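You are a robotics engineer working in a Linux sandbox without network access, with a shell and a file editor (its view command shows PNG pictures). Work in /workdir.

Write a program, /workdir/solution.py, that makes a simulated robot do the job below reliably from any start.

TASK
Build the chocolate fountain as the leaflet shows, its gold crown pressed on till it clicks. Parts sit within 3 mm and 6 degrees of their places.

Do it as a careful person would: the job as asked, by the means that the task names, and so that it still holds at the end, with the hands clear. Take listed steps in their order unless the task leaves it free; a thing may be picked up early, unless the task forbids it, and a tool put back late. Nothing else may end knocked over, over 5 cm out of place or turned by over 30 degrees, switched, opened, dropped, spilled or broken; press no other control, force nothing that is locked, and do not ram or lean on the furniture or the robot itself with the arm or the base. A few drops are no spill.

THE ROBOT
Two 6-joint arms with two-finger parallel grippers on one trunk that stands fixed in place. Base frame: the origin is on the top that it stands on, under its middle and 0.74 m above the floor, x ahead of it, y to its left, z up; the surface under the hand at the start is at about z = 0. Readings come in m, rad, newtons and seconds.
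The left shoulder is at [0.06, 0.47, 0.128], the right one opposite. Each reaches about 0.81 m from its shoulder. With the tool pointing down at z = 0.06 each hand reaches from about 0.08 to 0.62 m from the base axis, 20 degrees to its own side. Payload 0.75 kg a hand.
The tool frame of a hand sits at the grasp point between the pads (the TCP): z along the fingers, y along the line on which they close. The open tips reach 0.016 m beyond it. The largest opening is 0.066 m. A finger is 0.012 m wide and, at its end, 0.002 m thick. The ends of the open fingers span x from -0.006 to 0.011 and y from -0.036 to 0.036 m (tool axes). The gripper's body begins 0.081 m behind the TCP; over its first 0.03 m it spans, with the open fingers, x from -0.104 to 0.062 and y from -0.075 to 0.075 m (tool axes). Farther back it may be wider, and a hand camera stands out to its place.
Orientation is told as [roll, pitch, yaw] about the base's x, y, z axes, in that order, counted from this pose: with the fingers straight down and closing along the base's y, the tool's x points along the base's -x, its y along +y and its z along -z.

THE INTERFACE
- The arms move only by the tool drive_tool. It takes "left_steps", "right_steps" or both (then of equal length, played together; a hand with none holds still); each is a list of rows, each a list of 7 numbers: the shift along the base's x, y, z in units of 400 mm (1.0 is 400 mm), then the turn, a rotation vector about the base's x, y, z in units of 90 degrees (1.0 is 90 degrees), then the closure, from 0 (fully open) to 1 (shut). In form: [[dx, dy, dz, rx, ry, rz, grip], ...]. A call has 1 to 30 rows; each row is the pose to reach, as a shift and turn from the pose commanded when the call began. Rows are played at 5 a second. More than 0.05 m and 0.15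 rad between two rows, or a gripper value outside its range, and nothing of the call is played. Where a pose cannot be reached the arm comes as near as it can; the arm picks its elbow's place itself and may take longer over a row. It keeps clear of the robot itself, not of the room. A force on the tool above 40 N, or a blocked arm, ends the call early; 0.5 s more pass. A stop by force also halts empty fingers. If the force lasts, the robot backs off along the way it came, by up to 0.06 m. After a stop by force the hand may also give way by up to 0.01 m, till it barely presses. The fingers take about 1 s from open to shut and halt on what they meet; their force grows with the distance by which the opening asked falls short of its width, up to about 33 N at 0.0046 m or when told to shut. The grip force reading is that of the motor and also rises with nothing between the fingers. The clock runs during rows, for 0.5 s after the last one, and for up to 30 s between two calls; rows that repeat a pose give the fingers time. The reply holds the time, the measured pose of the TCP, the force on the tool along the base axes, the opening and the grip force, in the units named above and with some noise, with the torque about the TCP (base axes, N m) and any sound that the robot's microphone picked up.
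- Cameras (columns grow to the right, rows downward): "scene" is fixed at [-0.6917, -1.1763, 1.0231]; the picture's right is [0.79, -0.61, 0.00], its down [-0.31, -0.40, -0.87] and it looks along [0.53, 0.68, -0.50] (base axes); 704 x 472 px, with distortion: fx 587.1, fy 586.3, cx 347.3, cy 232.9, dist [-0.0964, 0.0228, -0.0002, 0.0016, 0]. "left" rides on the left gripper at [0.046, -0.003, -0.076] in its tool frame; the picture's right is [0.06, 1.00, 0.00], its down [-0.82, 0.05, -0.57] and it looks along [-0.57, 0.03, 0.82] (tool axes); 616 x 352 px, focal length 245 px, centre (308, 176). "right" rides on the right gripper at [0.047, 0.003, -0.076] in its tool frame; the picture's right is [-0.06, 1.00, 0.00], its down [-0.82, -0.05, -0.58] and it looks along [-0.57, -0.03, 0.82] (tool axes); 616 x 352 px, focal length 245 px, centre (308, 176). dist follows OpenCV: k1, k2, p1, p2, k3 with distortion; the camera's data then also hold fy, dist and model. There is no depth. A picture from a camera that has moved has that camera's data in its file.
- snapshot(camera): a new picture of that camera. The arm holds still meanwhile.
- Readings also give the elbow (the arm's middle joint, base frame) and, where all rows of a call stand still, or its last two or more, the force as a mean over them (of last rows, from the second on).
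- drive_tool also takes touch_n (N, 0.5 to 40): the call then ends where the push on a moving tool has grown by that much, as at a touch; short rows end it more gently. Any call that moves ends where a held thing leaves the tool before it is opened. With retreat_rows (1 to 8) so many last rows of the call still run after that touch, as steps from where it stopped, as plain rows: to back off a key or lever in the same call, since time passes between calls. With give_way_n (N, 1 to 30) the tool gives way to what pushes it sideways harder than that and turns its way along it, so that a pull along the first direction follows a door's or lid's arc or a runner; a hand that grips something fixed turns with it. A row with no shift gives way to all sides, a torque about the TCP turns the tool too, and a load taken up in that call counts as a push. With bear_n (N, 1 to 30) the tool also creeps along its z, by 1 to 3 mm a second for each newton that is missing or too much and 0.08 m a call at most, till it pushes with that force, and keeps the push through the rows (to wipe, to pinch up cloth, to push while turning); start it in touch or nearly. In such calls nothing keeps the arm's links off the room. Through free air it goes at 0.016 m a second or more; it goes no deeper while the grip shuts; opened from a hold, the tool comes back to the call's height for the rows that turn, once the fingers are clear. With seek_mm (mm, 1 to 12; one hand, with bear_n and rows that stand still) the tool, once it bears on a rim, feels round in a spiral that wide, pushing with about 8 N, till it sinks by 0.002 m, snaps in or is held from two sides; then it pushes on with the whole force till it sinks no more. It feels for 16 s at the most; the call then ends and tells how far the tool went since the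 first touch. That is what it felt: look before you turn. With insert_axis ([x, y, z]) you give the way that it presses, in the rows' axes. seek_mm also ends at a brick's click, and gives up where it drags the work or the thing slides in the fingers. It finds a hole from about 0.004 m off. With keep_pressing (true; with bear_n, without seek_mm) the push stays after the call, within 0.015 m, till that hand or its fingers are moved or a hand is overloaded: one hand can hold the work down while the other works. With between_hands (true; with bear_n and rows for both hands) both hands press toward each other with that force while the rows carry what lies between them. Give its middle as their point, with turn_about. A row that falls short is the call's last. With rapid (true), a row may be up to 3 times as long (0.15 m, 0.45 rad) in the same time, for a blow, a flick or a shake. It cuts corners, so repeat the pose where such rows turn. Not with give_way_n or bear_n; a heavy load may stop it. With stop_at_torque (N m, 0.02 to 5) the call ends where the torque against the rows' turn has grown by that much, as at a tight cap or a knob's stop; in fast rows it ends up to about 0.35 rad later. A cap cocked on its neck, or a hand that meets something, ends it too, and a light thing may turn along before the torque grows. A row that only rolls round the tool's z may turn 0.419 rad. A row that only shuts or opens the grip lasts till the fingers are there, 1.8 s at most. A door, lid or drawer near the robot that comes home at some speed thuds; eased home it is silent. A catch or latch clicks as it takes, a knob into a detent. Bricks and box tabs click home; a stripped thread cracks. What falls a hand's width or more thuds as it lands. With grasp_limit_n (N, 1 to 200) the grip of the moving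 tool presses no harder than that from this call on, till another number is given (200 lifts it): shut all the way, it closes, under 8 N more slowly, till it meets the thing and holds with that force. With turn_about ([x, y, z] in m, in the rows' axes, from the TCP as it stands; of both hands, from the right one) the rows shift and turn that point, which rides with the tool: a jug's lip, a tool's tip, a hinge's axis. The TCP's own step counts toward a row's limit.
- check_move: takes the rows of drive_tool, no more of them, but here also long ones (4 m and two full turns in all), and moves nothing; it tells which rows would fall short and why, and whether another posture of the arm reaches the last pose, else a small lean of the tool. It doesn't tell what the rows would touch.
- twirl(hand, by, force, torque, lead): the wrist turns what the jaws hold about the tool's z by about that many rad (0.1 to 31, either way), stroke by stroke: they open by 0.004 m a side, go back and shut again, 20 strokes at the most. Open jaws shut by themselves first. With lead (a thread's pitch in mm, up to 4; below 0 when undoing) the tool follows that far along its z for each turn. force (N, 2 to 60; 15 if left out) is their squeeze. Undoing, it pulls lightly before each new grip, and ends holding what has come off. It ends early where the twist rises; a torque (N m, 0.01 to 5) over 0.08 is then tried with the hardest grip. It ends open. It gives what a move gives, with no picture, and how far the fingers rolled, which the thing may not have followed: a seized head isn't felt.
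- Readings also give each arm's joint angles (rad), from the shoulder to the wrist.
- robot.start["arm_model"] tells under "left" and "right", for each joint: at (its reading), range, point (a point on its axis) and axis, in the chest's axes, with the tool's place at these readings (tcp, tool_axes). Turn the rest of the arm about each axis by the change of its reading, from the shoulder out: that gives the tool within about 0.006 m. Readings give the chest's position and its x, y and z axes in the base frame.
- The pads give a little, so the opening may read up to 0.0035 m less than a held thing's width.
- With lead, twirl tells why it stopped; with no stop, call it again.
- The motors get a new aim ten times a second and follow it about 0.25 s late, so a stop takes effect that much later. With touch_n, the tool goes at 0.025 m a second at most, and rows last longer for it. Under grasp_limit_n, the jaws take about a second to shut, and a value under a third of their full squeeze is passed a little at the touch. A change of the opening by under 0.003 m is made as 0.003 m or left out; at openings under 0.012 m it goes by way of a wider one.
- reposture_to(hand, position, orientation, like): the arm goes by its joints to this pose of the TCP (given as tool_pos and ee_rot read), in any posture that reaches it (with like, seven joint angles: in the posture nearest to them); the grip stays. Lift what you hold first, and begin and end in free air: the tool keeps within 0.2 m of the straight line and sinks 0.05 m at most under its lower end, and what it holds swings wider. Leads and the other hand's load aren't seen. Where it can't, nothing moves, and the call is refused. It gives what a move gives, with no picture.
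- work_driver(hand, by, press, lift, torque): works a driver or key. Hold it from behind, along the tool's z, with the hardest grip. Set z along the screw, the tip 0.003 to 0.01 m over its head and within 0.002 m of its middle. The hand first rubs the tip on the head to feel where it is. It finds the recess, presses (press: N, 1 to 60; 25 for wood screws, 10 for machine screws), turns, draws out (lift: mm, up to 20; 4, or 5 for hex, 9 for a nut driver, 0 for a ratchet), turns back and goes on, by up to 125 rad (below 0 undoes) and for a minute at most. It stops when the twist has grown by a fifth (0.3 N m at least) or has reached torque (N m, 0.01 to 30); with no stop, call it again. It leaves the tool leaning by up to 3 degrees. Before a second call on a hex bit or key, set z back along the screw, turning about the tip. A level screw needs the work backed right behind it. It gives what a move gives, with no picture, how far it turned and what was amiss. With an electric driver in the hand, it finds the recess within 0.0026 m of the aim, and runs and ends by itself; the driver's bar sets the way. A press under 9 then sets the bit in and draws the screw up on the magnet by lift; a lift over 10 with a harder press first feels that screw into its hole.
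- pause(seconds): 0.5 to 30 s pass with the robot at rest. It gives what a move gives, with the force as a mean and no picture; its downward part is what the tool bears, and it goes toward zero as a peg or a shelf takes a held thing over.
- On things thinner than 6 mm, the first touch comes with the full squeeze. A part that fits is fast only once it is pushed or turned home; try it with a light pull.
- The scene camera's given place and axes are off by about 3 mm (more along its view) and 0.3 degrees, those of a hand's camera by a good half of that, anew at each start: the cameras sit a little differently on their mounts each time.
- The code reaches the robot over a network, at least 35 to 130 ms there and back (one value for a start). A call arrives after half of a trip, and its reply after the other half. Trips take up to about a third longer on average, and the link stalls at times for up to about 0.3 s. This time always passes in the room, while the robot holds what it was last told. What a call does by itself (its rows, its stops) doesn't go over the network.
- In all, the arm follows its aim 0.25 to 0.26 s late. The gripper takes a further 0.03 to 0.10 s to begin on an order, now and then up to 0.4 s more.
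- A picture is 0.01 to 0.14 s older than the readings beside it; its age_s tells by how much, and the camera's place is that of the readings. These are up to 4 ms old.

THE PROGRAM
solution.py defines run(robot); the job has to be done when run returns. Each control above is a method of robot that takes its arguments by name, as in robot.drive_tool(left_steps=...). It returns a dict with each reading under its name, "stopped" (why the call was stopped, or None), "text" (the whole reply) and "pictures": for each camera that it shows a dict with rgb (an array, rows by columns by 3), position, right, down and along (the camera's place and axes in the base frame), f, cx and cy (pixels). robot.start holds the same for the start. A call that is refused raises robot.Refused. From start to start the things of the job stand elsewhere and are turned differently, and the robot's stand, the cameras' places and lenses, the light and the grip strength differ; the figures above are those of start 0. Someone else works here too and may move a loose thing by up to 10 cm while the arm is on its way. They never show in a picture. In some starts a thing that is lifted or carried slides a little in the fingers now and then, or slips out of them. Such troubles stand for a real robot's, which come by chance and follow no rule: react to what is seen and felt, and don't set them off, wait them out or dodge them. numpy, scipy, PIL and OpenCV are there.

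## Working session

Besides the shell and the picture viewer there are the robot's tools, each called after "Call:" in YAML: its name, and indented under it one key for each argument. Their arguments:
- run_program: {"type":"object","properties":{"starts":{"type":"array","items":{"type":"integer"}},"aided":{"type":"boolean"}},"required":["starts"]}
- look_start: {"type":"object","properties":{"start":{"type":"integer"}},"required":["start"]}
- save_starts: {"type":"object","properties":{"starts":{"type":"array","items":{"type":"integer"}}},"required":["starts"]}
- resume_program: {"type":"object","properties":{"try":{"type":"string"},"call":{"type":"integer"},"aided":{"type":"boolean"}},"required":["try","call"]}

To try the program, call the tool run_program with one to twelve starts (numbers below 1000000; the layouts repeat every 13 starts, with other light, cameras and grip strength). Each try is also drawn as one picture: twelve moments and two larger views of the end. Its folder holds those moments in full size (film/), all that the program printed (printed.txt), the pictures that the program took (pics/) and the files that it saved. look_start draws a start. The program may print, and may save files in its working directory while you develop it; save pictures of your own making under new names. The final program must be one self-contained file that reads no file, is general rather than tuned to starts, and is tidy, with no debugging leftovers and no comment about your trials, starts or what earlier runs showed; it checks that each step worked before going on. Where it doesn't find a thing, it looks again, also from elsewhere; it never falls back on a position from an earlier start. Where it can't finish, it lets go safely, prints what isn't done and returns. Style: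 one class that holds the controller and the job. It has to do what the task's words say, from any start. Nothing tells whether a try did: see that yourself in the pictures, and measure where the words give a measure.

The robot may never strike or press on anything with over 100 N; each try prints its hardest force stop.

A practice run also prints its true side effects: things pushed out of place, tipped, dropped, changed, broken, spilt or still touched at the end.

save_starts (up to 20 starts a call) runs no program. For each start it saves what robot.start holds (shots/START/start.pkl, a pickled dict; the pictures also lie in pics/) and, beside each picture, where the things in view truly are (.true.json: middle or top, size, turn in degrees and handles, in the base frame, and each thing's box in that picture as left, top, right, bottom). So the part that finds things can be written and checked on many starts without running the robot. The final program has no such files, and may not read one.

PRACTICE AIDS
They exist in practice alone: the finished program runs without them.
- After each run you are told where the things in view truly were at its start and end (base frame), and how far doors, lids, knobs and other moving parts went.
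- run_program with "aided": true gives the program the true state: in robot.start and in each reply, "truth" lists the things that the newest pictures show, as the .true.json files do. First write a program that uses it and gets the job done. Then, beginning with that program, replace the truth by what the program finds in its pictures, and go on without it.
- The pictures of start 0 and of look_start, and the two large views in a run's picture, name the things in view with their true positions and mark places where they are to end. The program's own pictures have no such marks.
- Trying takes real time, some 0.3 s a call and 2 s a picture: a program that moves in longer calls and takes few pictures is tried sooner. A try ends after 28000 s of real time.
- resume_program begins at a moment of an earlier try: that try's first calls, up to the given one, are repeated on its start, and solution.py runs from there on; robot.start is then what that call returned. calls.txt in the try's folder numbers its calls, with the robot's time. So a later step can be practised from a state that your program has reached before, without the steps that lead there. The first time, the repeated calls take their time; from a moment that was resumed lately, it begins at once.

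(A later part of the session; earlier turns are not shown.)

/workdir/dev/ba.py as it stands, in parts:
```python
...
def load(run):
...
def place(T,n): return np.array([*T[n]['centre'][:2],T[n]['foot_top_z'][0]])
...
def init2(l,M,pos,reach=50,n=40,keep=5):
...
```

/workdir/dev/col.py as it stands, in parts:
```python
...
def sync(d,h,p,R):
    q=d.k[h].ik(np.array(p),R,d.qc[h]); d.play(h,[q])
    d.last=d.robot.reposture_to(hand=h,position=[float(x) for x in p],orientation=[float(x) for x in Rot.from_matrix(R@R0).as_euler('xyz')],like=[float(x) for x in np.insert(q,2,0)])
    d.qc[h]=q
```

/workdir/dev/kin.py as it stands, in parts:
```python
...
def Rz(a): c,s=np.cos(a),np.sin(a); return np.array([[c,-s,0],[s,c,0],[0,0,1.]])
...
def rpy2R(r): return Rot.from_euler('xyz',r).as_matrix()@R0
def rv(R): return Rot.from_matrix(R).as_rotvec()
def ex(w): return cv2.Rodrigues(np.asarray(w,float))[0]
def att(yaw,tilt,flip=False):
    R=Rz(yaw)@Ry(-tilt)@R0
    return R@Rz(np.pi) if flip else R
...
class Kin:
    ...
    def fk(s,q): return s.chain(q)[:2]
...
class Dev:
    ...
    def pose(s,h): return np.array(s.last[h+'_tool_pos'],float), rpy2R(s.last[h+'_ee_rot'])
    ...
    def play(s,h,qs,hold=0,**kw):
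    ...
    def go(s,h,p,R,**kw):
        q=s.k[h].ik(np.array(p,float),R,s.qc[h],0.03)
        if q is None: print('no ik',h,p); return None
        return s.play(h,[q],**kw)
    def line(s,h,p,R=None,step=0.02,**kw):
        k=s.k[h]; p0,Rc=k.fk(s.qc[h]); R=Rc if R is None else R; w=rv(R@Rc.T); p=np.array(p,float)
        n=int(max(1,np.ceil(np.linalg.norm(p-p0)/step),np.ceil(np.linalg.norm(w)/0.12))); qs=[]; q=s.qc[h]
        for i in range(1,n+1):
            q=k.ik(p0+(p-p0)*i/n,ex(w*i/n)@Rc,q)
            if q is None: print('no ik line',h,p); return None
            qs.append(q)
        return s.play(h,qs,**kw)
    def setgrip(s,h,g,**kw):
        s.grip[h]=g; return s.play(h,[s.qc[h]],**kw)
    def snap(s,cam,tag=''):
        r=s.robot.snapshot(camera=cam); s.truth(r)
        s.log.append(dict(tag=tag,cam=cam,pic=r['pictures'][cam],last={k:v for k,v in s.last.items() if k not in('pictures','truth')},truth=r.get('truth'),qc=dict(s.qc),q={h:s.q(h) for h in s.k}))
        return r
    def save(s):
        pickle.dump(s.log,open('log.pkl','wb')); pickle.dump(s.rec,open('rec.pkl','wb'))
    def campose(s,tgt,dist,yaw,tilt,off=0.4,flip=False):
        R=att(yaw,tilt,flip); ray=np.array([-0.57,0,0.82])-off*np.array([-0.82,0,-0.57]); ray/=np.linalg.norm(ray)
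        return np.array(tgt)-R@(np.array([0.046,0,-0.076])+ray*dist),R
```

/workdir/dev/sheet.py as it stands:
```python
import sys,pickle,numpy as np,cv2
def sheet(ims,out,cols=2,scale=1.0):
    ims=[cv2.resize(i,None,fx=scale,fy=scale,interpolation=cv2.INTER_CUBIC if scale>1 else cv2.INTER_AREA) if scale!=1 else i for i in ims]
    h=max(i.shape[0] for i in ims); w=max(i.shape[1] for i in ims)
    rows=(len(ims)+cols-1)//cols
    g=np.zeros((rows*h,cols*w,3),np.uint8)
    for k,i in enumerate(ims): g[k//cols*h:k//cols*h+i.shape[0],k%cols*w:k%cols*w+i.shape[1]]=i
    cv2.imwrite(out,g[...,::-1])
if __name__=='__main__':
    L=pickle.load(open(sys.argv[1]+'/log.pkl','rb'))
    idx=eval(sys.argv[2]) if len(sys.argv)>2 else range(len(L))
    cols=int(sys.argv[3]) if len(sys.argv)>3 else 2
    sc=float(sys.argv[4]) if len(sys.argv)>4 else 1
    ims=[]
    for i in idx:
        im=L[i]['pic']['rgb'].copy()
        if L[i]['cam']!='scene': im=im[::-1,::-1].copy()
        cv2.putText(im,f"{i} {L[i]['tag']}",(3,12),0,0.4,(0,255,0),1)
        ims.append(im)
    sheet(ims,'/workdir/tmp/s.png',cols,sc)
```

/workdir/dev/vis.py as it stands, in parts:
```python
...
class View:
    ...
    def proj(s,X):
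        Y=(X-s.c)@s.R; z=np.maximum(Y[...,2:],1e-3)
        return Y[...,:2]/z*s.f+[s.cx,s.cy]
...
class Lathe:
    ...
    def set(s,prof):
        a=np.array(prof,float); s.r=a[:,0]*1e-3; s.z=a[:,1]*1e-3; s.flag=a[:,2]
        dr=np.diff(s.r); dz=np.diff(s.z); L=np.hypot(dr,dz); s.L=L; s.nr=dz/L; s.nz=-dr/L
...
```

Call:
run_program:
  starts: [7]

```text
start 7: the program ran to its end; ended at 39 s after 38 calls; force stops 0; side effects: none; picture: runs/009_start7/film.png
truly, at the start (base frame, m): fountain basin middle [0.312, 0.203, 0.018], turned -6.0 degrees; auger middle [0.236, 0.399, 0.093], turned -60.0 degrees; fountain column middle [0.388, 0.398, 0.078], turned 93.0 degrees; large fountain tier middle [0.288, -0.178, 0.017], turned 93.0 degrees; medium fountain tier middle [0.106, -0.274, 0.016], turned -49.0 degrees; small fountain tier middle [0.553, -0.232, 0.014], turned -13.0 degrees; auger guide middle [0.572, -0.362, 0.017], turned 146.0 degrees; fountain crown middle [0.438, -0.204, 0.013], turned -161.0 degrees; fountain base middle [0.375, 0.0, 0.058], turned -90.0 degrees; fountain leaflet middle [0.606, 0.107, 0.133], turned -90.0 degrees; auger holder middle [0.236, 0.399, 0.017], turned -60.0 degrees
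truly, at the end (base frame, m): fountain basin middle [0.312, 0.203, 0.018], turned -6.0 degrees; auger middle [0.236, 0.399, 0.093], turned -60.0 degrees; fountain column middle [0.388, 0.398, 0.078], turned 93.0 degrees; large fountain tier middle [0.288, -0.178, 0.017], turned 93.0 degrees; medium fountain tier middle [0.106, -0.274, 0.016], turned -49.0 degrees; small fountain tier middle [0.553, -0.232, 0.014], turned -13.0 degrees; auger guide middle [0.572, -0.362, 0.017], turned 146.0 degrees; fountain crown middle [0.438, -0.204, 0.013], turned -161.0 degrees; fountain base middle [0.375, 0.0, 0.058], turned -90.0 degrees; fountain leaflet middle [0.606, 0.107, 0.133], turned -90.0 degrees; auger holder middle [0.236, 0.399, 0.017], turned -60.0 degrees; rose bush middle [0.265, 0.61, 0.033], turned -90.0 degrees; rose bush middle [0.33, 0.61, 0.033], turned -90.0 degrees; podium middle [0.405, 0.61, 0.023], turned -90.0 degrees
.0   17.0   -0.0] q [ 988.0  171.0 1574.0  -17.0  464.0   17.0]
rad  cmd [   2.0    3.6   -0.0] p [   0.2    2.6   -7.4] w [  -3.0   17.0   -0.0] q [ 988.0  173.0 1573.0  -17.0  464.0   16.0]
rad  cmd [   2.5    3.6   -0.0] p [   0.8    2.6   -9.7] w [  -3.0   20.0   -0.0] q [ 988.0  176.0 1573.0  -17.0  464.0   16.0]
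rad  cmd [   3.0    3.6   -0.0] p [   1.7    2.8   -8.8] w [  -3.0   18.0   -0.0] q [ 988.0  178.0 1567.0  -17.0  464.0   16.0]
rad  cmd [   3.5    3.6    0.0] p [   2.0    2.8   -8.4] w [  -3.0   18.0   -0.0] q [ 988.0  178.0 1567.0  -17.0  464.0   16.0]
rad  cmd [   4.0    3.6   -0.0] p [   2.2    2.8   -8.4] w [  -3.0   18.0   -0.0] q [ 988.0  180.0 1566.0  -17.0  464.0   16.0]
down cmd [   4.0    3.6   -4.0] p [   3.0    2.6   -9.0] w [  -3.0   14.0   -0.0] q [ 988.0  182.0 1566.0  -17.0  461.0   17.0]
down cmd [   4.0    3.6   -8.0] p [   4.4    2.5  -10.3] w [  -2.9    8.0    0.9] q [ 988.0  185.0 1569.0  -19.0  447.0   19.0]
down cmd [   4.0    3.6  -12.0] p [   4.7    2.7  -14.5] w [  -2.9    9.0    0.9] q [ 988.0  188.0 1576.0  -19.0  436.0   19.0]
down cmd [   4.0    3.6  -16.0] p [   4.4    2.2  -18.5] w [  -2.9    8.0   -1.1] q [ 988.0  190.0 1590.0  -21.0  421.0   21.0]
down cmd [   4.0    3.6  -20.0] p [   4.2    2.6  -22.7] w [  -2.3    8.0   -2.2] q [ 988.0  194.0 1600.0  -21.0  407.0   23.0]
down cmd [   4.0    3.6  -24.0] p [   4.2    2.4  -26.7] w [  -1.8    9.0   -1.4] q [ 988.0  195.0 1611.0  -23.0  394.0   24.0]
down cmd [   4.0    3.6  -28.0] p [   4.8    2.2  -30.5] w [  -2.3    8.0   -2.2] q [ 988.0  201.0 1616.0  -21.0  384.0   23.0]
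down cmd [   4.0    3.6  -32.0] p [   4.6    2.5  -34.5] w [  -1.8    9.0   -1.4] q [ 988.0  204.0 1625.0  -23.0  372.0   24.0]
time_s: 39.1
left_tool_pos: [0.2523, 0.3497, 0.3361]
left_ee_rot: [-0.005, -0.3, -0.002]
left_ft_force: [1.5, -0.8, 0.6]
left_moment: [-0.03, 0.06, -0.01]
left_finger_gap: 0.066
left_finger_force: 0.1
left_joint angles: [0.728, -0.529, 0.0, 1.724, -0.194, 1.714, 0.674]
left_elbow: [-0.0151, 0.5371, 0.417]
right_tool_pos: [0.3755, 0.0052, 0.2155]
right_ee_rot: [-0.003, -0.941, 0.981]
right_ft_force: [1.7, 1.6, 5.5]
right_moment: [-0.33, 0.15, -0.02]
right_finger_gap: 0.066
right_finger_force: 0.0
right_joint angles: [0.988, 0.204, 0.0, 1.625, -0.023, 0.372, 0.024]
right_elbow: [0.126, -0.3711, 0.4099]
right joints allow a turn about the tool's z of: [2.967, -2.967]
chest position: [0.0, 0.0, 0.1281]
chest axes: [[1.0, 0.0, 0.0], [0.0, 1.0, 0.0], [0.0, 0.0, 1.0]]
```

```bash
cd /workdir; grep cmd runs/009*/printed.txt
```

```text
zero cmd [   0.0    0.0    0.0] p [  -0.4   -1.4   -3.9] w [  -3.0   11.0   -0.1] q [ 977.0  166.0 1573.0    0.0  466.0   -5.0]
zero cmd [   0.0    0.0    0.0] p [  -0.5   -1.3   -3.9] w [  -3.0   11.0    1.9] q [ 977.0  166.0 1573.0    0.0  466.0   -5.0]
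zero cmd [   0.0    0.0    0.0] p [  -0.5   -1.2   -4.2] w [  -3.0   11.0    1.9] q [ 979.0  166.0 1573.0    0.0  466.0   -5.0]
zero cmd [   0.0    0.0    0.0] p [  -0.5   -1.1   -4.4] w [  -3.0   13.0    2.0] q [ 979.0  166.0 1573.0    0.0  464.0   -5.0]
lat  cmd [  -0.0    0.3   -0.0] p [  -0.6   -0.9   -4.8] w [  -3.0   13.0    2.0] q [ 979.0  166.0 1573.0    0.0  464.0   -5.0]
lat  cmd [   0.0    0.6   -0.0] p [  -0.6   -0.3   -5.1] w [  -3.0   13.0   -0.0] q [ 981.0  168.0 1574.0   -5.0  464.0    0.0]
lat  cmd [   0.0    0.9   -0.0] p [  -0.8   -0.2   -5.4] w [  -3.0   13.0   -0.0] q [ 981.0  168.0 1574.0   -5.0  464.0    2.0]
lat  cmd [   0.0    1.2    0.0] p [  -0.8   -0.2   -5.7] w [  -3.0   14.0    1.0] q [ 981.0  168.0 1574.0   -5.0  464.0    2.0]
lat  cmd [  -0.0    1.5   -0.0] p [  -0.9    0.4   -5.9] w [  -3.0   14.0    1.0] q [ 983.0  168.0 1574.0   -7.0  464.0    5.0]
lat  cmd [   0.0    1.8   -0.0] p [  -0.8    0.3   -6.1] w [  -3.0   14.0    1.0] q [ 983.0  168.0 1574.0   -9.0  464.0    5.0]
lat  cmd [  -0.0    2.1   -0.0] p [  -0.8    0.6   -6.3] w [  -3.0   14.0    1.0] q [ 983.0  168.0 1576.0   -9.0  464.0    7.0]
lat  cmd [  -0.0    2.4   -0.0] p [  -0.7    0.9   -6.4] w [  -3.0   14.0    1.0] q [ 984.0  168.0 1574.0  -10.0  464.0    9.0]
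lat  cmd [  -0.0    2.7    0.0] p [  -0.8    0.9   -6.3] w [  -3.0   14.0    1.0] q [ 984.0  168.0 1574.0  -12.0  464.0   10.0]
lat  cmd [  -0.0    3.0   -0.0] p [  -0.7    1.2   -6.4] w [  -3.0   14.0    1.0] q [ 984.0  169.0 1574.0  -14.0  464.0   10.0]
lat  cmd [   0.0    3.3   -0.0] p [  -0.7    1.4   -6.4] w [  -3.0   17.0   -0.0] q [ 984.0  169.0 1574.0  -14.0  464.0   10.0]
lat  cmd [  -0.0    3.6    0.0] p [  -0.6    1.6   -6.5] w [  -3.0   17.0   -0.0] q [ 986.0  169.0 1574.0  -14.0  464.0   12.0]
zero cmd [  -0.0    3.6    0.0] p [  -0.4    1.9   -6.7] w [  -3.0   17.0   -0.0] q [ 986.0  169.0 1574.0  -14.0  464.0   12.0]
zero cmd [  -0.0    3.6    0.0] p [  -0.3    2.1   -6.9] w [  -3.0   16.0    2.0] q [ 986.0  169.0 1574.0  -16.0  464.0   12.0]
zero cmd [  -0.0    3.6    0.0] p [  -0.2    2.1   -7.0] w [  -3.0   16.0    2.0] q [ 986.0  171.0 1574.0  -16.0  464.0   12.0]
rad  cmd [   0.5    3.6    0.0] p [  -0.1    2.2   -7.2] w [  -3.0   16.0    2.0] q [ 986.0  171.0 1574.0  -16.0  464.0   14.0]
rad  cmd [   1.0    3.6   -0.0] p [  -0.0    2.4   -7.2] w [  -3.0   17.0   -0.0] q [ 988.0  171.0 1574.0  -17.0  464.0   17.0]
rad  cmd [   1.5    3.6   -0.0] p [   0.1    2.6   -7.4] w [  -3.0   17.0   -0.0] q [ 988.0  171.0 1574.0  -17.0  464.0   17.0]
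rad  cmd [   2.0    3.6   -0.0] p [   0.2    2.6   -7.4] w [  -3.0   17.0   -0.0] q [ 988.0  173.0 1573.0  -17.0  464.0   16.0]
rad  cmd [   2.5    3.6   -0.0] p [   0.8    2.6   -9.7] w [  -3.0   20.0   -0.0] q [ 988.0  176.0 1573.0  -17.0  464.0   16.0]
rad  cmd [   3.0    3.6   -0.0] p [   1.7    2.8   -8.8] w [  -3.0   18.0   -0.0] q [ 988.0  178.0 1567.0  -17.0  464.0   16.0]
rad  cmd [   3.5    3.6    0.0] p [   2.0    2.8   -8.4] w [  -3.0   18.0   -0.0] q [ 988.0  178.0 1567.0  -17.0  464.0   16.0]
rad  cmd [   4.0    3.6   -0.0] p [   2.2    2.8   -8.4] w [  -3.0   18.0   -0.0] q [ 988.0  180.0 1566.0  -17.0  464.0   16.0]
down cmd [   4.0    3.6   -4.0] p [   3.0    2.6   -9.0] w [  -3.0   14.0   -0.0] q [ 988.0  182.0 1566.0  -17.0  461.0   17.0]
down cmd [   4.0    3.6   -8.0] p [   4.4    2.5  -10.3] w [  -2.9    8.0    0.9] q [ 988.0  185.0 1569.0  -19.0  447.0   19.0]
down cmd [   4.0    3.6  -12.0] p [   4.7    2.7  -14.5] w [  -2.9    9.0    0.9] q [ 988.0  188.0 1576.0  -19.0  436.0   19.0]
down cmd [   4.0    3.6  -16.0] p [   4.4    2.2  -18.5] w [  -2.9    8.0   -1.1] q [ 988.0  190.0 1590.0  -21.0  421.0   21.0]
down cmd [   4.0    3.6  -20.0] p [   4.2    2.6  -22.7] w [  -2.3    8.0   -2.2] q [ 988.0  194.0 1600.0  -21.0  407.0   23.0]
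down cmd [   4.0    3.6  -24.0] p [   4.2    2.4  -26.7] w [  -1.8    9.0   -1.4] q [ 988.0  195.0 1611.0  -23.0  394.0   24.0]
down cmd [   4.0    3.6  -28.0] p [   4.8    2.2  -30.5] w [  -2.3    8.0   -2.2] q [ 988.0  201.0 1616.0  -21.0  384.0   23.0]
down cmd [   4.0    3.6  -32.0] p [   4.6    2.5  -34.5] w [  -1.8    9.0   -1.4] q [ 988.0  204.0 1625.0  -23.0  372.0   24.0]
```

```bash
cd /workdir; cat > dev/e6.py <<'E'
def run(robot):
    d=Dev(robot); rng=np.random.default_rng(2); h='right'; k=d.k[h]; out={}
    np.set_printoptions(formatter={'float':'{:6.1f}'.format})
    d.go('left',[0.25,0.35,0.33],att(0,0.3))
    sync(d,h,[0.375,0,0.25],att(0.98,0.95)); q0=d.qc[h].copy(); p0,Ra=k.fk(q0); Z=Rz(0.98)
    def rec(tag):
        p,R=d.pose(h); pc,Rc=k.fk(d.qc[h])
        print('#',tag,'cmd',(pc-p0)@Z*1e3,rv(Rc@Ra.T)@Z*1e3,'p',(p-p0)@Z*1e3,'w',rv(R@Ra.T)@Z*1e3,'e',(d.qc[h]-np.delete(d.last[h+'_joint angles'],2))*1e3)
    for a in range(1,13): d.go(h,p0,Rz(a*0.002)@Ra); rec('yaw ')
    q1=d.qc[h]
    for a in range(1,13): d.play(h,[q1+a*0.0004]); rec('fine')
    q1=d.qc[h]
    for a in range(1,9): d.play(h,[q1+a*0.005]); rec('swp ')
E
cat dev/kin.py dev/col.py dev/e6.py > solution.py
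```

```text
(no output)
```

Call:
run_program:
  starts: [7]
  aided: true

```text
start 7: the program ran to its end; ended at 30 s after 35 calls; force stops 0; side effects: none; picture: runs/010_start7/film.png
truly, at the start (base frame, m): fountain basin middle [0.312, 0.203, 0.018], turned -6.0 degrees; auger middle [0.236, 0.399, 0.093], turned -60.0 degrees; fountain column middle [0.388, 0.398, 0.078], turned 93.0 degrees; large fountain tier middle [0.288, -0.178, 0.017], turned 93.0 degrees; medium fountain tier middle [0.106, -0.274, 0.016], turned -49.0 degrees; small fountain tier middle [0.553, -0.232, 0.014], turned -13.0 degrees; auger guide middle [0.572, -0.362, 0.017], turned 146.0 degrees; fountain crown middle [0.438, -0.204, 0.013], turned -161.0 degrees; fountain base middle [0.375, 0.0, 0.058], turned -90.0 degrees; fountain leaflet middle [0.606, 0.107, 0.133], turned -90.0 degrees; auger holder middle [0.236, 0.399, 0.017], turned -60.0 degrees
truly, at the end (base frame, m): fountain basin middle [0.312, 0.203, 0.018], turned -6.0 degrees; auger middle [0.236, 0.399, 0.093], turned -60.0 degrees; fountain column middle [0.388, 0.398, 0.078], turned 93.0 degrees; large fountain tier middle [0.288, -0.178, 0.017], turned 93.0 degrees; medium fountain tier middle [0.106, -0.274, 0.016], turned -49.0 degrees; small fountain tier middle [0.553, -0.232, 0.014], turned -13.0 degrees; auger guide middle [0.572, -0.362, 0.017], turned 146.0 degrees; fountain crown middle [0.438, -0.204, 0.013], turned -161.0 degrees; fountain base middle [0.375, 0.0, 0.058], turned -90.0 degrees; fountain leaflet middle [0.606, 0.107, 0.133], turned -90.0 degrees; auger holder middle [0.236, 0.399, 0.017], turned -60.0 degrees; rose bush middle [0.265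, 0.61, 0.033], turned -90.0 degrees; rose bush middle [0.33, 0.61, 0.033], turned -90.0 degrees; podium middle [0.405, 0.61, 0.023], turned -90.0 degrees
18.0] e [  -3.6   -4.9   -4.7   18.4   -2.0  -18.2]
# fine cmd [  -0.3    1.3   -2.4] [   3.7    6.0   24.6] p [  -0.9    0.8   -7.8] w [  -0.2   18.0   20.0] e [  -3.2   -4.5   -4.3   18.8   -1.6  -17.8]
# fine cmd [  -0.4    1.6   -2.8] [   4.5    7.2   24.8] p [  -0.6    1.1   -8.1] w [  -0.2   18.0   20.0] e [  -2.8   -4.1   -5.9   19.2   -1.2  -17.4]
# fine cmd [  -0.5    1.9   -3.3] [   5.2    8.4   24.9] p [  -0.9    3.1   -8.2] w [   5.7   18.1   30.1] e [  -2.4   -3.7   -5.5   -6.4   -0.8    8.0]
# fine cmd [  -0.5    2.1   -3.8] [   6.0    9.6   25.0] p [  -0.9    3.1   -8.4] w [   6.3   18.1   28.9] e [  -2.0   -3.3   -5.1   -6.0   -0.4    8.4]
# fine cmd [  -0.6    2.4   -4.2] [   6.7   10.8   25.1] p [  -0.9    2.9   -8.8] w [   6.3   20.1   28.9] e [  -1.6   -4.9   -4.7   -3.6    0.0    6.8]
# fine cmd [  -0.7    2.7   -4.7] [   7.5   12.0   25.2] p [  -0.9    3.0   -9.1] w [   6.3   20.1   28.9] e [  -1.2   -4.5   -6.3   -3.2    0.4    7.2]
# fine cmd [  -0.7    2.9   -5.2] [   8.2   13.2   25.4] p [  -1.5    3.2  -10.9] w [   5.7   23.1   28.1] e [  -0.8   -4.1   -8.9   -2.8    1.8    7.6]
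# fine cmd [  -0.8    3.2   -5.7] [   8.9   14.4   25.5] p [  -1.3    3.1  -11.0] w [   5.1   22.1   29.3] e [  -0.4   -3.7  -10.5   -0.4    4.2    8.0]
# swp  cmd [  -1.7    6.5  -11.5] [  18.1   29.4   26.9] p [  -2.0    5.9  -15.7] w [  14.8   37.1   28.1] e [   1.6   -3.7   -5.5    2.6    1.2    2.0]
# swp  cmd [  -2.7    9.9  -17.4] [  27.2   44.4   28.3] p [  -2.3    9.2  -18.9] w [  22.9   43.9   25.4] e [  -0.4   -2.7   -2.5    7.6    4.2   -3.0]
# swp  cmd [  -3.8   13.2  -23.2] [  36.2   59.6   29.6] p [  -4.0   12.0  -26.0] w [  31.3   59.8   25.6] e [  -0.4   -0.7   -7.5   12.6    7.2   -9.0]
# swp  cmd [  -5.0   16.5  -28.9] [  45.0   74.8   30.8] p [  -5.2   15.7  -30.3] w [  42.5   71.4   26.9] e [  -1.4    0.3   -7.5    8.6    9.2   -7.0]
# swp  cmd [  -6.2   19.9  -34.7] [  53.7   90.0   31.9] p [  -6.2   18.9  -36.4] w [  50.8   87.1   31.0] e [   0.6    0.3   -7.5    3.6   10.2    1.0]
# swp  cmd [  -7.5   23.2  -40.4] [  62.3  105.3   32.9] p [  -7.6   22.7  -43.1] w [  59.2  109.7   30.1] e [  -1.4   -3.7   -2.5    8.6    1.2   -8.0]
# swp  cmd [  -9.0   26.5  -46.1] [  70.7  120.6   33.9] p [  -8.1   25.5  -48.0] w [  65.8  119.4   31.8] e [  -0.4   -3.7   -1.5   13.6    6.2   -8.0]
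# swp  cmd [ -10.5   29.8  -51.7] [  79.1  136.0   34.7] p [  -9.5   28.5  -53.8] w [  72.4  136.0   30.5] e [  -0.4   -3.7    0.5   14.6    4.2  -10.0]
```

```bash
cd /workdir; grep cmd runs/010*/printed.txt | head -18
```

```text
# yaw  cmd [  -0.0    0.0   -0.0] [   0.0    0.0    2.0] p [  -0.5   -1.8   -3.8] w [   0.0   11.0   -5.0] e [   2.7   -3.8   -3.0    6.3   -4.7   -7.2]
# yaw  cmd [   0.0    0.0    0.0] [   0.0   -0.0    4.0] p [  -0.6   -0.8   -3.8] w [  -1.2   11.0    2.4] e [   1.9   -3.8   -3.0    4.4   -4.6   -2.4]
# yaw  cmd [   0.0    0.0    0.0] [  -0.0    0.0    6.0] p [  -0.6   -0.7   -4.0] w [  -1.2   11.0    1.4] e [   1.1   -3.7   -4.0    9.6   -4.6   -8.7]
# yaw  cmd [  -0.0   -0.0   -0.0] [  -0.0    0.0    8.0] p [  -0.6   -0.7   -4.2] w [  -1.2   11.0    2.4] e [   0.3   -3.7   -4.0   14.7   -4.6  -14.9]
# yaw  cmd [  -0.0   -0.0   -0.0] [  -0.0    0.0   10.0] p [  -0.9   -0.8   -4.8] w [  -1.2   13.0    2.4] e [  -0.5   -3.7   -4.0   17.9   -4.5  -21.2]
# yaw  cmd [   0.0    0.0   -0.0] [  -0.0    0.0   12.0] p [  -0.9   -0.8   -5.0] w [  -1.2   13.0    2.4] e [  -1.4   -3.7   -4.0   23.0   -4.4  -27.4]
# yaw  cmd [   0.0    0.0    0.0] [  -0.0    0.0   14.0] p [  -0.9    0.5   -6.0] w [  -2.5   16.0    9.8] e [  -2.2   -5.7   -4.1   16.1   -6.3  -16.6]
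# yaw  cmd [   0.0    0.0    0.0] [  -0.0    0.0   16.0] p [  -0.9    0.5   -6.1] w [  -2.5   16.0    9.8] e [  -3.0   -5.7   -4.1   21.3   -8.2  -22.9]
# yaw  cmd [   0.0    0.0   -0.0] [  -0.0    0.0   18.0] p [  -0.5    1.6   -5.5] w [   2.8   13.0   21.0] e [  -2.8   -5.6   -4.1   -3.6   -3.1    2.9]
# yaw  cmd [  -0.0   -0.0   -0.0] [  -0.0    0.0   20.0] p [  -0.5    1.6   -5.8] w [   2.8   13.0   21.0] e [  -3.6   -5.6   -4.2   -0.5   -2.9   -3.3]
# yaw  cmd [  -0.0    0.0   -0.0] [  -0.0    0.0   22.0] p [  -0.6    1.4   -6.3] w [   2.8   13.0   19.0] e [  -4.4   -5.6   -4.2    4.7   -2.8   -9.6]
# yaw  cmd [  -0.0    0.0   -0.0] [  -0.0    0.0   24.0] p [  -0.6    1.4   -6.5] w [   2.8   14.0   18.0] e [  -5.2   -6.5   -6.3    9.8   -2.6  -15.8]
# fine cmd [  -0.1    0.3   -0.5] [   0.7    1.2   24.1] p [  -0.6    1.4   -6.7] w [   2.8   14.0   18.0] e [  -4.8   -6.1   -5.9   10.2   -2.2  -15.4]
# fine cmd [  -0.1    0.5   -0.9] [   1.5    2.4   24.3] p [  -0.5    1.2   -6.8] w [   2.8   13.0   21.0] e [  -4.4   -5.7   -5.5   12.6    0.2  -15.0]
# fine cmd [  -0.2    0.8   -1.4] [   2.2    3.6   24.4] p [  -0.9    1.0   -7.4] w [  -0.2   16.0   20.0] e [  -4.0   -5.3   -5.1   15.0   -2.4  -14.6]
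# fine cmd [  -0.3    1.1   -1.9] [   3.0    4.8   24.5] p [  -0.9    0.7   -7.6] w [  -0.2   18.0   18.0] e [  -3.6   -4.9   -4.7   18.4   -2.0  -18.2]
# fine cmd [  -0.3    1.3   -2.4] [   3.7    6.0   24.6] p [  -0.9    0.8   -7.8] w [  -0.2   18.0   20.0] e [  -3.2   -4.5   -4.3   18.8   -1.6  -17.8]
# fine cmd [  -0.4    1.6   -2.8] [   4.5    7.2   24.8] p [  -0.6    1.1   -8.1] w [  -0.2   18.0   20.0] e [  -2.8   -4.1   -5.9   19.2   -1.2  -17.4]
```

```bash
cd /workdir; cat > dev/e7.py <<'E'
def run(robot):
    d=Dev(robot)
    park={'left':[0.25,0.35,0.33],'right':[0.25,-0.35,0.33]}
    for h in d.k: sync(d,h,park[h],att(0,0.3))
    d.go('right',[0.25,-0.25,0.14],att(0.5,0.0))
    for g in (0,0.3,0.6,0.9,0):
        d.setgrip('right',g,hold=4); print(g,d.last['right_finger_gap']); d.snap('right','gap')
    d.go('right',[0.3,-0.07,0.25],att(0,0),hold=2)
    for dist in (0.2,):
        p,R=d.campose([0.3,-0.07,0.29],dist,-np.pi/2,0.96,off=0.0); d.go('left',p,R,hold=2); d.snap('left','side')
        d.go('right',[0.3,-0.07,0.25],att(np.pi/2,0),hold=2); d.snap('left','side')
        d.go('right',[0.3,-0.07,0.25],att(np.pi/4,0),hold=2); d.snap('left','side')
    d.go('left',park['left'],att(0,0.3))
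    B=np.array(d.T['fountain base']['centre']); B[2]=0.112
    for yaw,tilt in ((0.9,0.0),(0.0,0.0),(0.45,0.5)):
        p,R=d.campose(B,0.12,yaw,tilt,off=0.5); d.go('right',p+[0,0,0.05],R); d.line('right',p+[0,0,0.012],hold=2); d.snap('right','spindle')
    d.save()
E
cat dev/kin.py dev/col.py dev/e7.py > solution.py
```

```text
(no output)
```

Call:
run_program:
  starts: [7]
  aided: true

```text
start 7: the program ran to its end; ended at 37 s after 28 calls; force stops 0; side effects: none; picture: runs/011_start7/film.png
truly, at the start (base frame, m): fountain basin middle [0.312, 0.203, 0.018], turned -6.0 degrees; auger middle [0.236, 0.399, 0.093], turned -60.0 degrees; fountain column middle [0.388, 0.398, 0.078], turned 93.0 degrees; large fountain tier middle [0.288, -0.178, 0.017], turned 93.0 degrees; medium fountain tier middle [0.106, -0.274, 0.016], turned -49.0 degrees; small fountain tier middle [0.553, -0.232, 0.014], turned -13.0 degrees; auger guide middle [0.572, -0.362, 0.017], turned 146.0 degrees; fountain crown middle [0.438, -0.204, 0.013], turned -161.0 degrees; fountain base middle [0.375, 0.0, 0.058], turned -90.0 degrees; fountain leaflet middle [0.606, 0.107, 0.133], turned -90.0 degrees; auger holder middle [0.236, 0.399, 0.017], turned -60.0 degrees
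truly, at the end (base frame, m): fountain basin middle [0.312, 0.203, 0.018], turned -6.0 degrees; auger middle [0.236, 0.399, 0.093], turned -60.0 degrees; fountain column middle [0.388, 0.398, 0.078], turned 93.0 degrees; large fountain tier middle [0.288, -0.178, 0.017], turned 93.0 degrees; medium fountain tier middle [0.106, -0.274, 0.016], turned -49.0 degrees; small fountain tier middle [0.553, -0.232, 0.014], turned -13.0 degrees; auger guide middle [0.572, -0.362, 0.017], turned 146.0 degrees; fountain crown middle [0.438, -0.204, 0.013], turned -161.0 degrees; fountain base middle [0.375, 0.0, 0.058], turned -90.0 degrees; fountain leaflet middle [0.606, 0.107, 0.133], turned -90.0 degrees; auger holder middle [0.236, 0.399, 0.017], turned -60.0 degrees; rose bush middle [0.265, 0.61, 0.033], turned -90.0 degrees; rose bush middle [0.33, 0.61, 0.033], turned -90.0 degrees; podium middle [0.405, 0.61, 0.023], turned -90.0 degrees
0 0.066
0.3 0.0459
0.6 0.0258
0.9 0.0061
0 0.066
no ik right [0.3929 0.0226 0.2048]
no ik line right [0.3929 0.0226 0.1668]
no ik right [0.4038 0.     0.2048]
no ik line right [0.4038 0.     0.1668]
```

```bash
cd /workdir; python3 - <<'E'
import sys,glob; sys.path.insert(0,'dev')
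from kin import *
from sheet import sheet
L=pickle.load(open(glob.glob('runs/011*/log.pkl')[0],'rb'))
ims=[(255*(L[i]['pic']['rgb']/255.)**0.55).astype(np.uint8) for i in (0,2,3)]+[(255*(L[i]['pic']['rgb'][::-1,::-1]/255.)**0.55).astype(np.uint8) for i in (5,6,7)]
for i in (8,9,10):
    if i<len(L): ims.append(cv2.resize(L[i]['pic']['rgb'][::-1,::-1][220:340,200:410],(616,352),interpolation=cv2.INTER_CUBIC))
sheet(ims,'tmp/s.png',3)
np.set_printoptions(precision=2)
for run in('006_start7','007_start10'):
  L=pickle.load(open(f'runs/{run}/log.pkl','rb'))
  for h in('left','right'):
    k=Kin(h); E=[];Mo=[]
    for l in L:
        if l['cam']!=h: continue
        q=np.delete(l['last'][h+'_joint angles'],2); p,R=k.fk(q); pr=np.array(l['last'][h+'_tool_pos']); Rr=rpy2R(l['last'][h+'_ee_rot']); pic=l['pic']; Rc=np.array([pic['right'],pic['down'],pic['along']]).T
        E.append(np.r_[R.T@(pr-p),rv(R.T@Rr)]); Mo.append(np.r_[Rr.T@(pic['position']-pr),rv(Rr.T@Rc),rv(R.T@Rc)])
    print(run,h,np.mean(E,0)*1e3,np.std(E,0)*1e3,'mount',np.mean(Mo,0)[:6]*1e3,np.std(Mo,0)*1e3)
E
```

```text
006_start7 left [-0.08  0.08 -0.06  0.11 -0.74 -1.  ] [0.31 0.28 0.31 1.05 1.04 0.95] mount [  46.35   -3.27  -75.79 -489.21 -460.51 1459.69] [0.2  0.16 0.18 0.71 0.85 0.53 0.88 0.83 0.95]
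006_start7 right [-0.03  0.04 -0.02  0.04 -0.55  0.94] [0.24 0.23 0.28 0.87 0.92 0.89] mount [  46.01    2.39  -76.26 -470.11 -497.26 1574.87] [0.22 0.22 0.18 0.65 0.87 0.69 0.98 0.77 0.94]
007_start10 left [-0.06 -0.03 -0.12  0.21 -0.81 -0.56] [0.22 0.27 0.24 0.87 1.23 1.12] mount [  46.53   -3.19  -75.89 -490.3  -460.52 1458.04] [0.35 0.17 0.2  1.04 1.03 0.72 1.   1.17 1.14]
007_start10 right [-0.09  0.04 -0.07 -0.4  -0.89  0.85] [0.25 0.24 0.23 1.03 0.94 0.96] mount [  46.1     2.74  -76.26 -469.15 -496.8  1573.12] [0.23 0.47 0.22 1.06 0.96 0.96 1.39 1.07 1.28]
```

View /workdir/tmp/s.png

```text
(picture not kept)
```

```bash
cd /workdir; cat > tmp/f1.py <<'E'
import sys,glob; sys.path.insert(0,'dev')
from ba import *
from scipy.optimize import minimize
L=pickle.load(open(glob.glob('runs/011*/log.pkl')[0],'rb'))
Rm=ex([-.470,-.497,1.575])@ex([0,0,0]); cm=np.array([46.0,2.4,-76.3])+[1.6,1.9,-2.1]
def hit(u,y):
    d=Rm@np.r_[(np.array(u)-[307.5,175.5])/245.1,1]; return cm+d*(y-cm[1])/d[1]
np.set_printoptions(precision=1)
for u in ((221,128),(226,151),(157,351)): print(hit(u,-33))
for u in ((388,118),(385,142),(469,350)): print(hit(u,33))
Ms=[]
for l in L[:4]:
    m=(cv2.GaussianBlur(l['pic']['rgb'].max(2),(0,0),1)<120).astype(np.uint8); n,lab=cv2.connectedComponents(m); out=np.zeros_like(m)
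    for i in set(lab[-1,:])-{0}:
        if (lab==i).sum()>3000: cv2.fillConvexPoly(out,cv2.convexHull(np.argwhere(lab==i)[:,::-1].astype(np.int32)),1) if 0 else out.__setitem__(lab==i,1)
    cs,_=cv2.findContours(out,cv2.RETR_EXTERNAL,cv2.CHAIN_APPROX_NONE); cv2.drawContours(out,cs,-1,1,-1); Ms.append((l['last']['right_finger_gap']*500,out,l['pic']['rgb']))
def hulls(a):
    tip=np.array([[a[0],0,a[1]],[a[2],0,a[1]],[a[0],2,a[1]],[a[2],2,a[1]],[a[3],0,-50],[a[3],a[4],-50],[a[5],0,-50],[a[5],a[4],-50]])
    knee=np.array([[x,y,z] for x,z in((a[5],-50),(a[6],a[7]),(a[8],-66),(a[3],-50),(a[3],-66),(a[9],-81),(-a[9],-81)) for y in(0,a[10])])
    return tip,knee
def rend(a,g):
    m=np.zeros((352,616),np.uint8)
    for s in(1,-1):
        for Hh in hulls(a):
            X=Hh+[0,g,0]; X[:,1]*=s; Y=(X-cm)@Rm; u=Y[:,:2]/np.maximum(Y[:,2:],3)*245.1+[307.5,175.5]
            cv2.fillConvexPoly(m,cv2.convexHull((u*8).astype(np.int32)),1,8,3)
    return m
f=lambda a:sum((rend(a,g)!=m).sum() for g,m,_ in Ms)
a=np.array([5,16,-3,-26,18,30,32,-58,28,20,24.])
for i in range(4): r=minimize(f,a,method='Nelder-Mead',options=dict(initial_simplex=np.vstack([a,a+2*np.eye(len(a))]),maxfev=800)); a=r.x; print(r.fun,a)
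ims=[]
for g,m,im in Ms[::2]+Ms[3:]:
    im=im.copy(); cs,_=cv2.findContours(rend(a,g),cv2.RETR_LIST,cv2.CHAIN_APPROX_NONE); cv2.drawContours(im,cs,-1,(0,255,0),1); ims.append(im)
# spindle: rectify on the plane of its top
L,M,T=load('011_start7'); M['right']=np.load('tmp/mask_006_start7_right.npy'); l=L[10]; pos={'fountain base':place(T,'fountain base')}
v=init2(l,M,pos); g=np.arange(-175,176)*0.00006
for z in (0.115,0.113):
    X=np.dstack(np.broadcast_arrays(0.375-g[:,None],-g[None,:],z)); u=v.proj(X).astype(np.float32); ims.append(cv2.remap(v.rgb,u[...,0],u[...,1],cv2.INTER_CUBIC))
    for r in (4,5,8): cv2.circle(ims[-1],(175,175),int(r/0.06),(0,255,0),1)
sheet(ims,'tmp/s.png',3)
E
python3 tmp/f1.py
```

```text
[  8.5 -33.   13.9]
[ -1.3 -33.   12.3]
[-13.8 -33.  -56.1]
[ 9.9 33.  10.9]
[-0.2 33.  10.6]
[-10.6  33.  -58.5]
42720.0 [  9.6  11.   -9.8  -9.2  25.8  22.8  30.  -52.3  15.8  18.5  24.2]
41069.0 [  9.6  10.8  -1.5  -9.7  27.4  22.5  29.7 -52.   12.4  16.2  25.3]
40950.0 [  9.5  11.2  -1.6  -9.9  27.6  22.3  29.7 -51.9  13.3  16.3  25.4]
40899.0 [  9.5  11.3  -2.   -9.8  27.6  22.3  29.7 -51.9  13.9  16.4  25.3]
```

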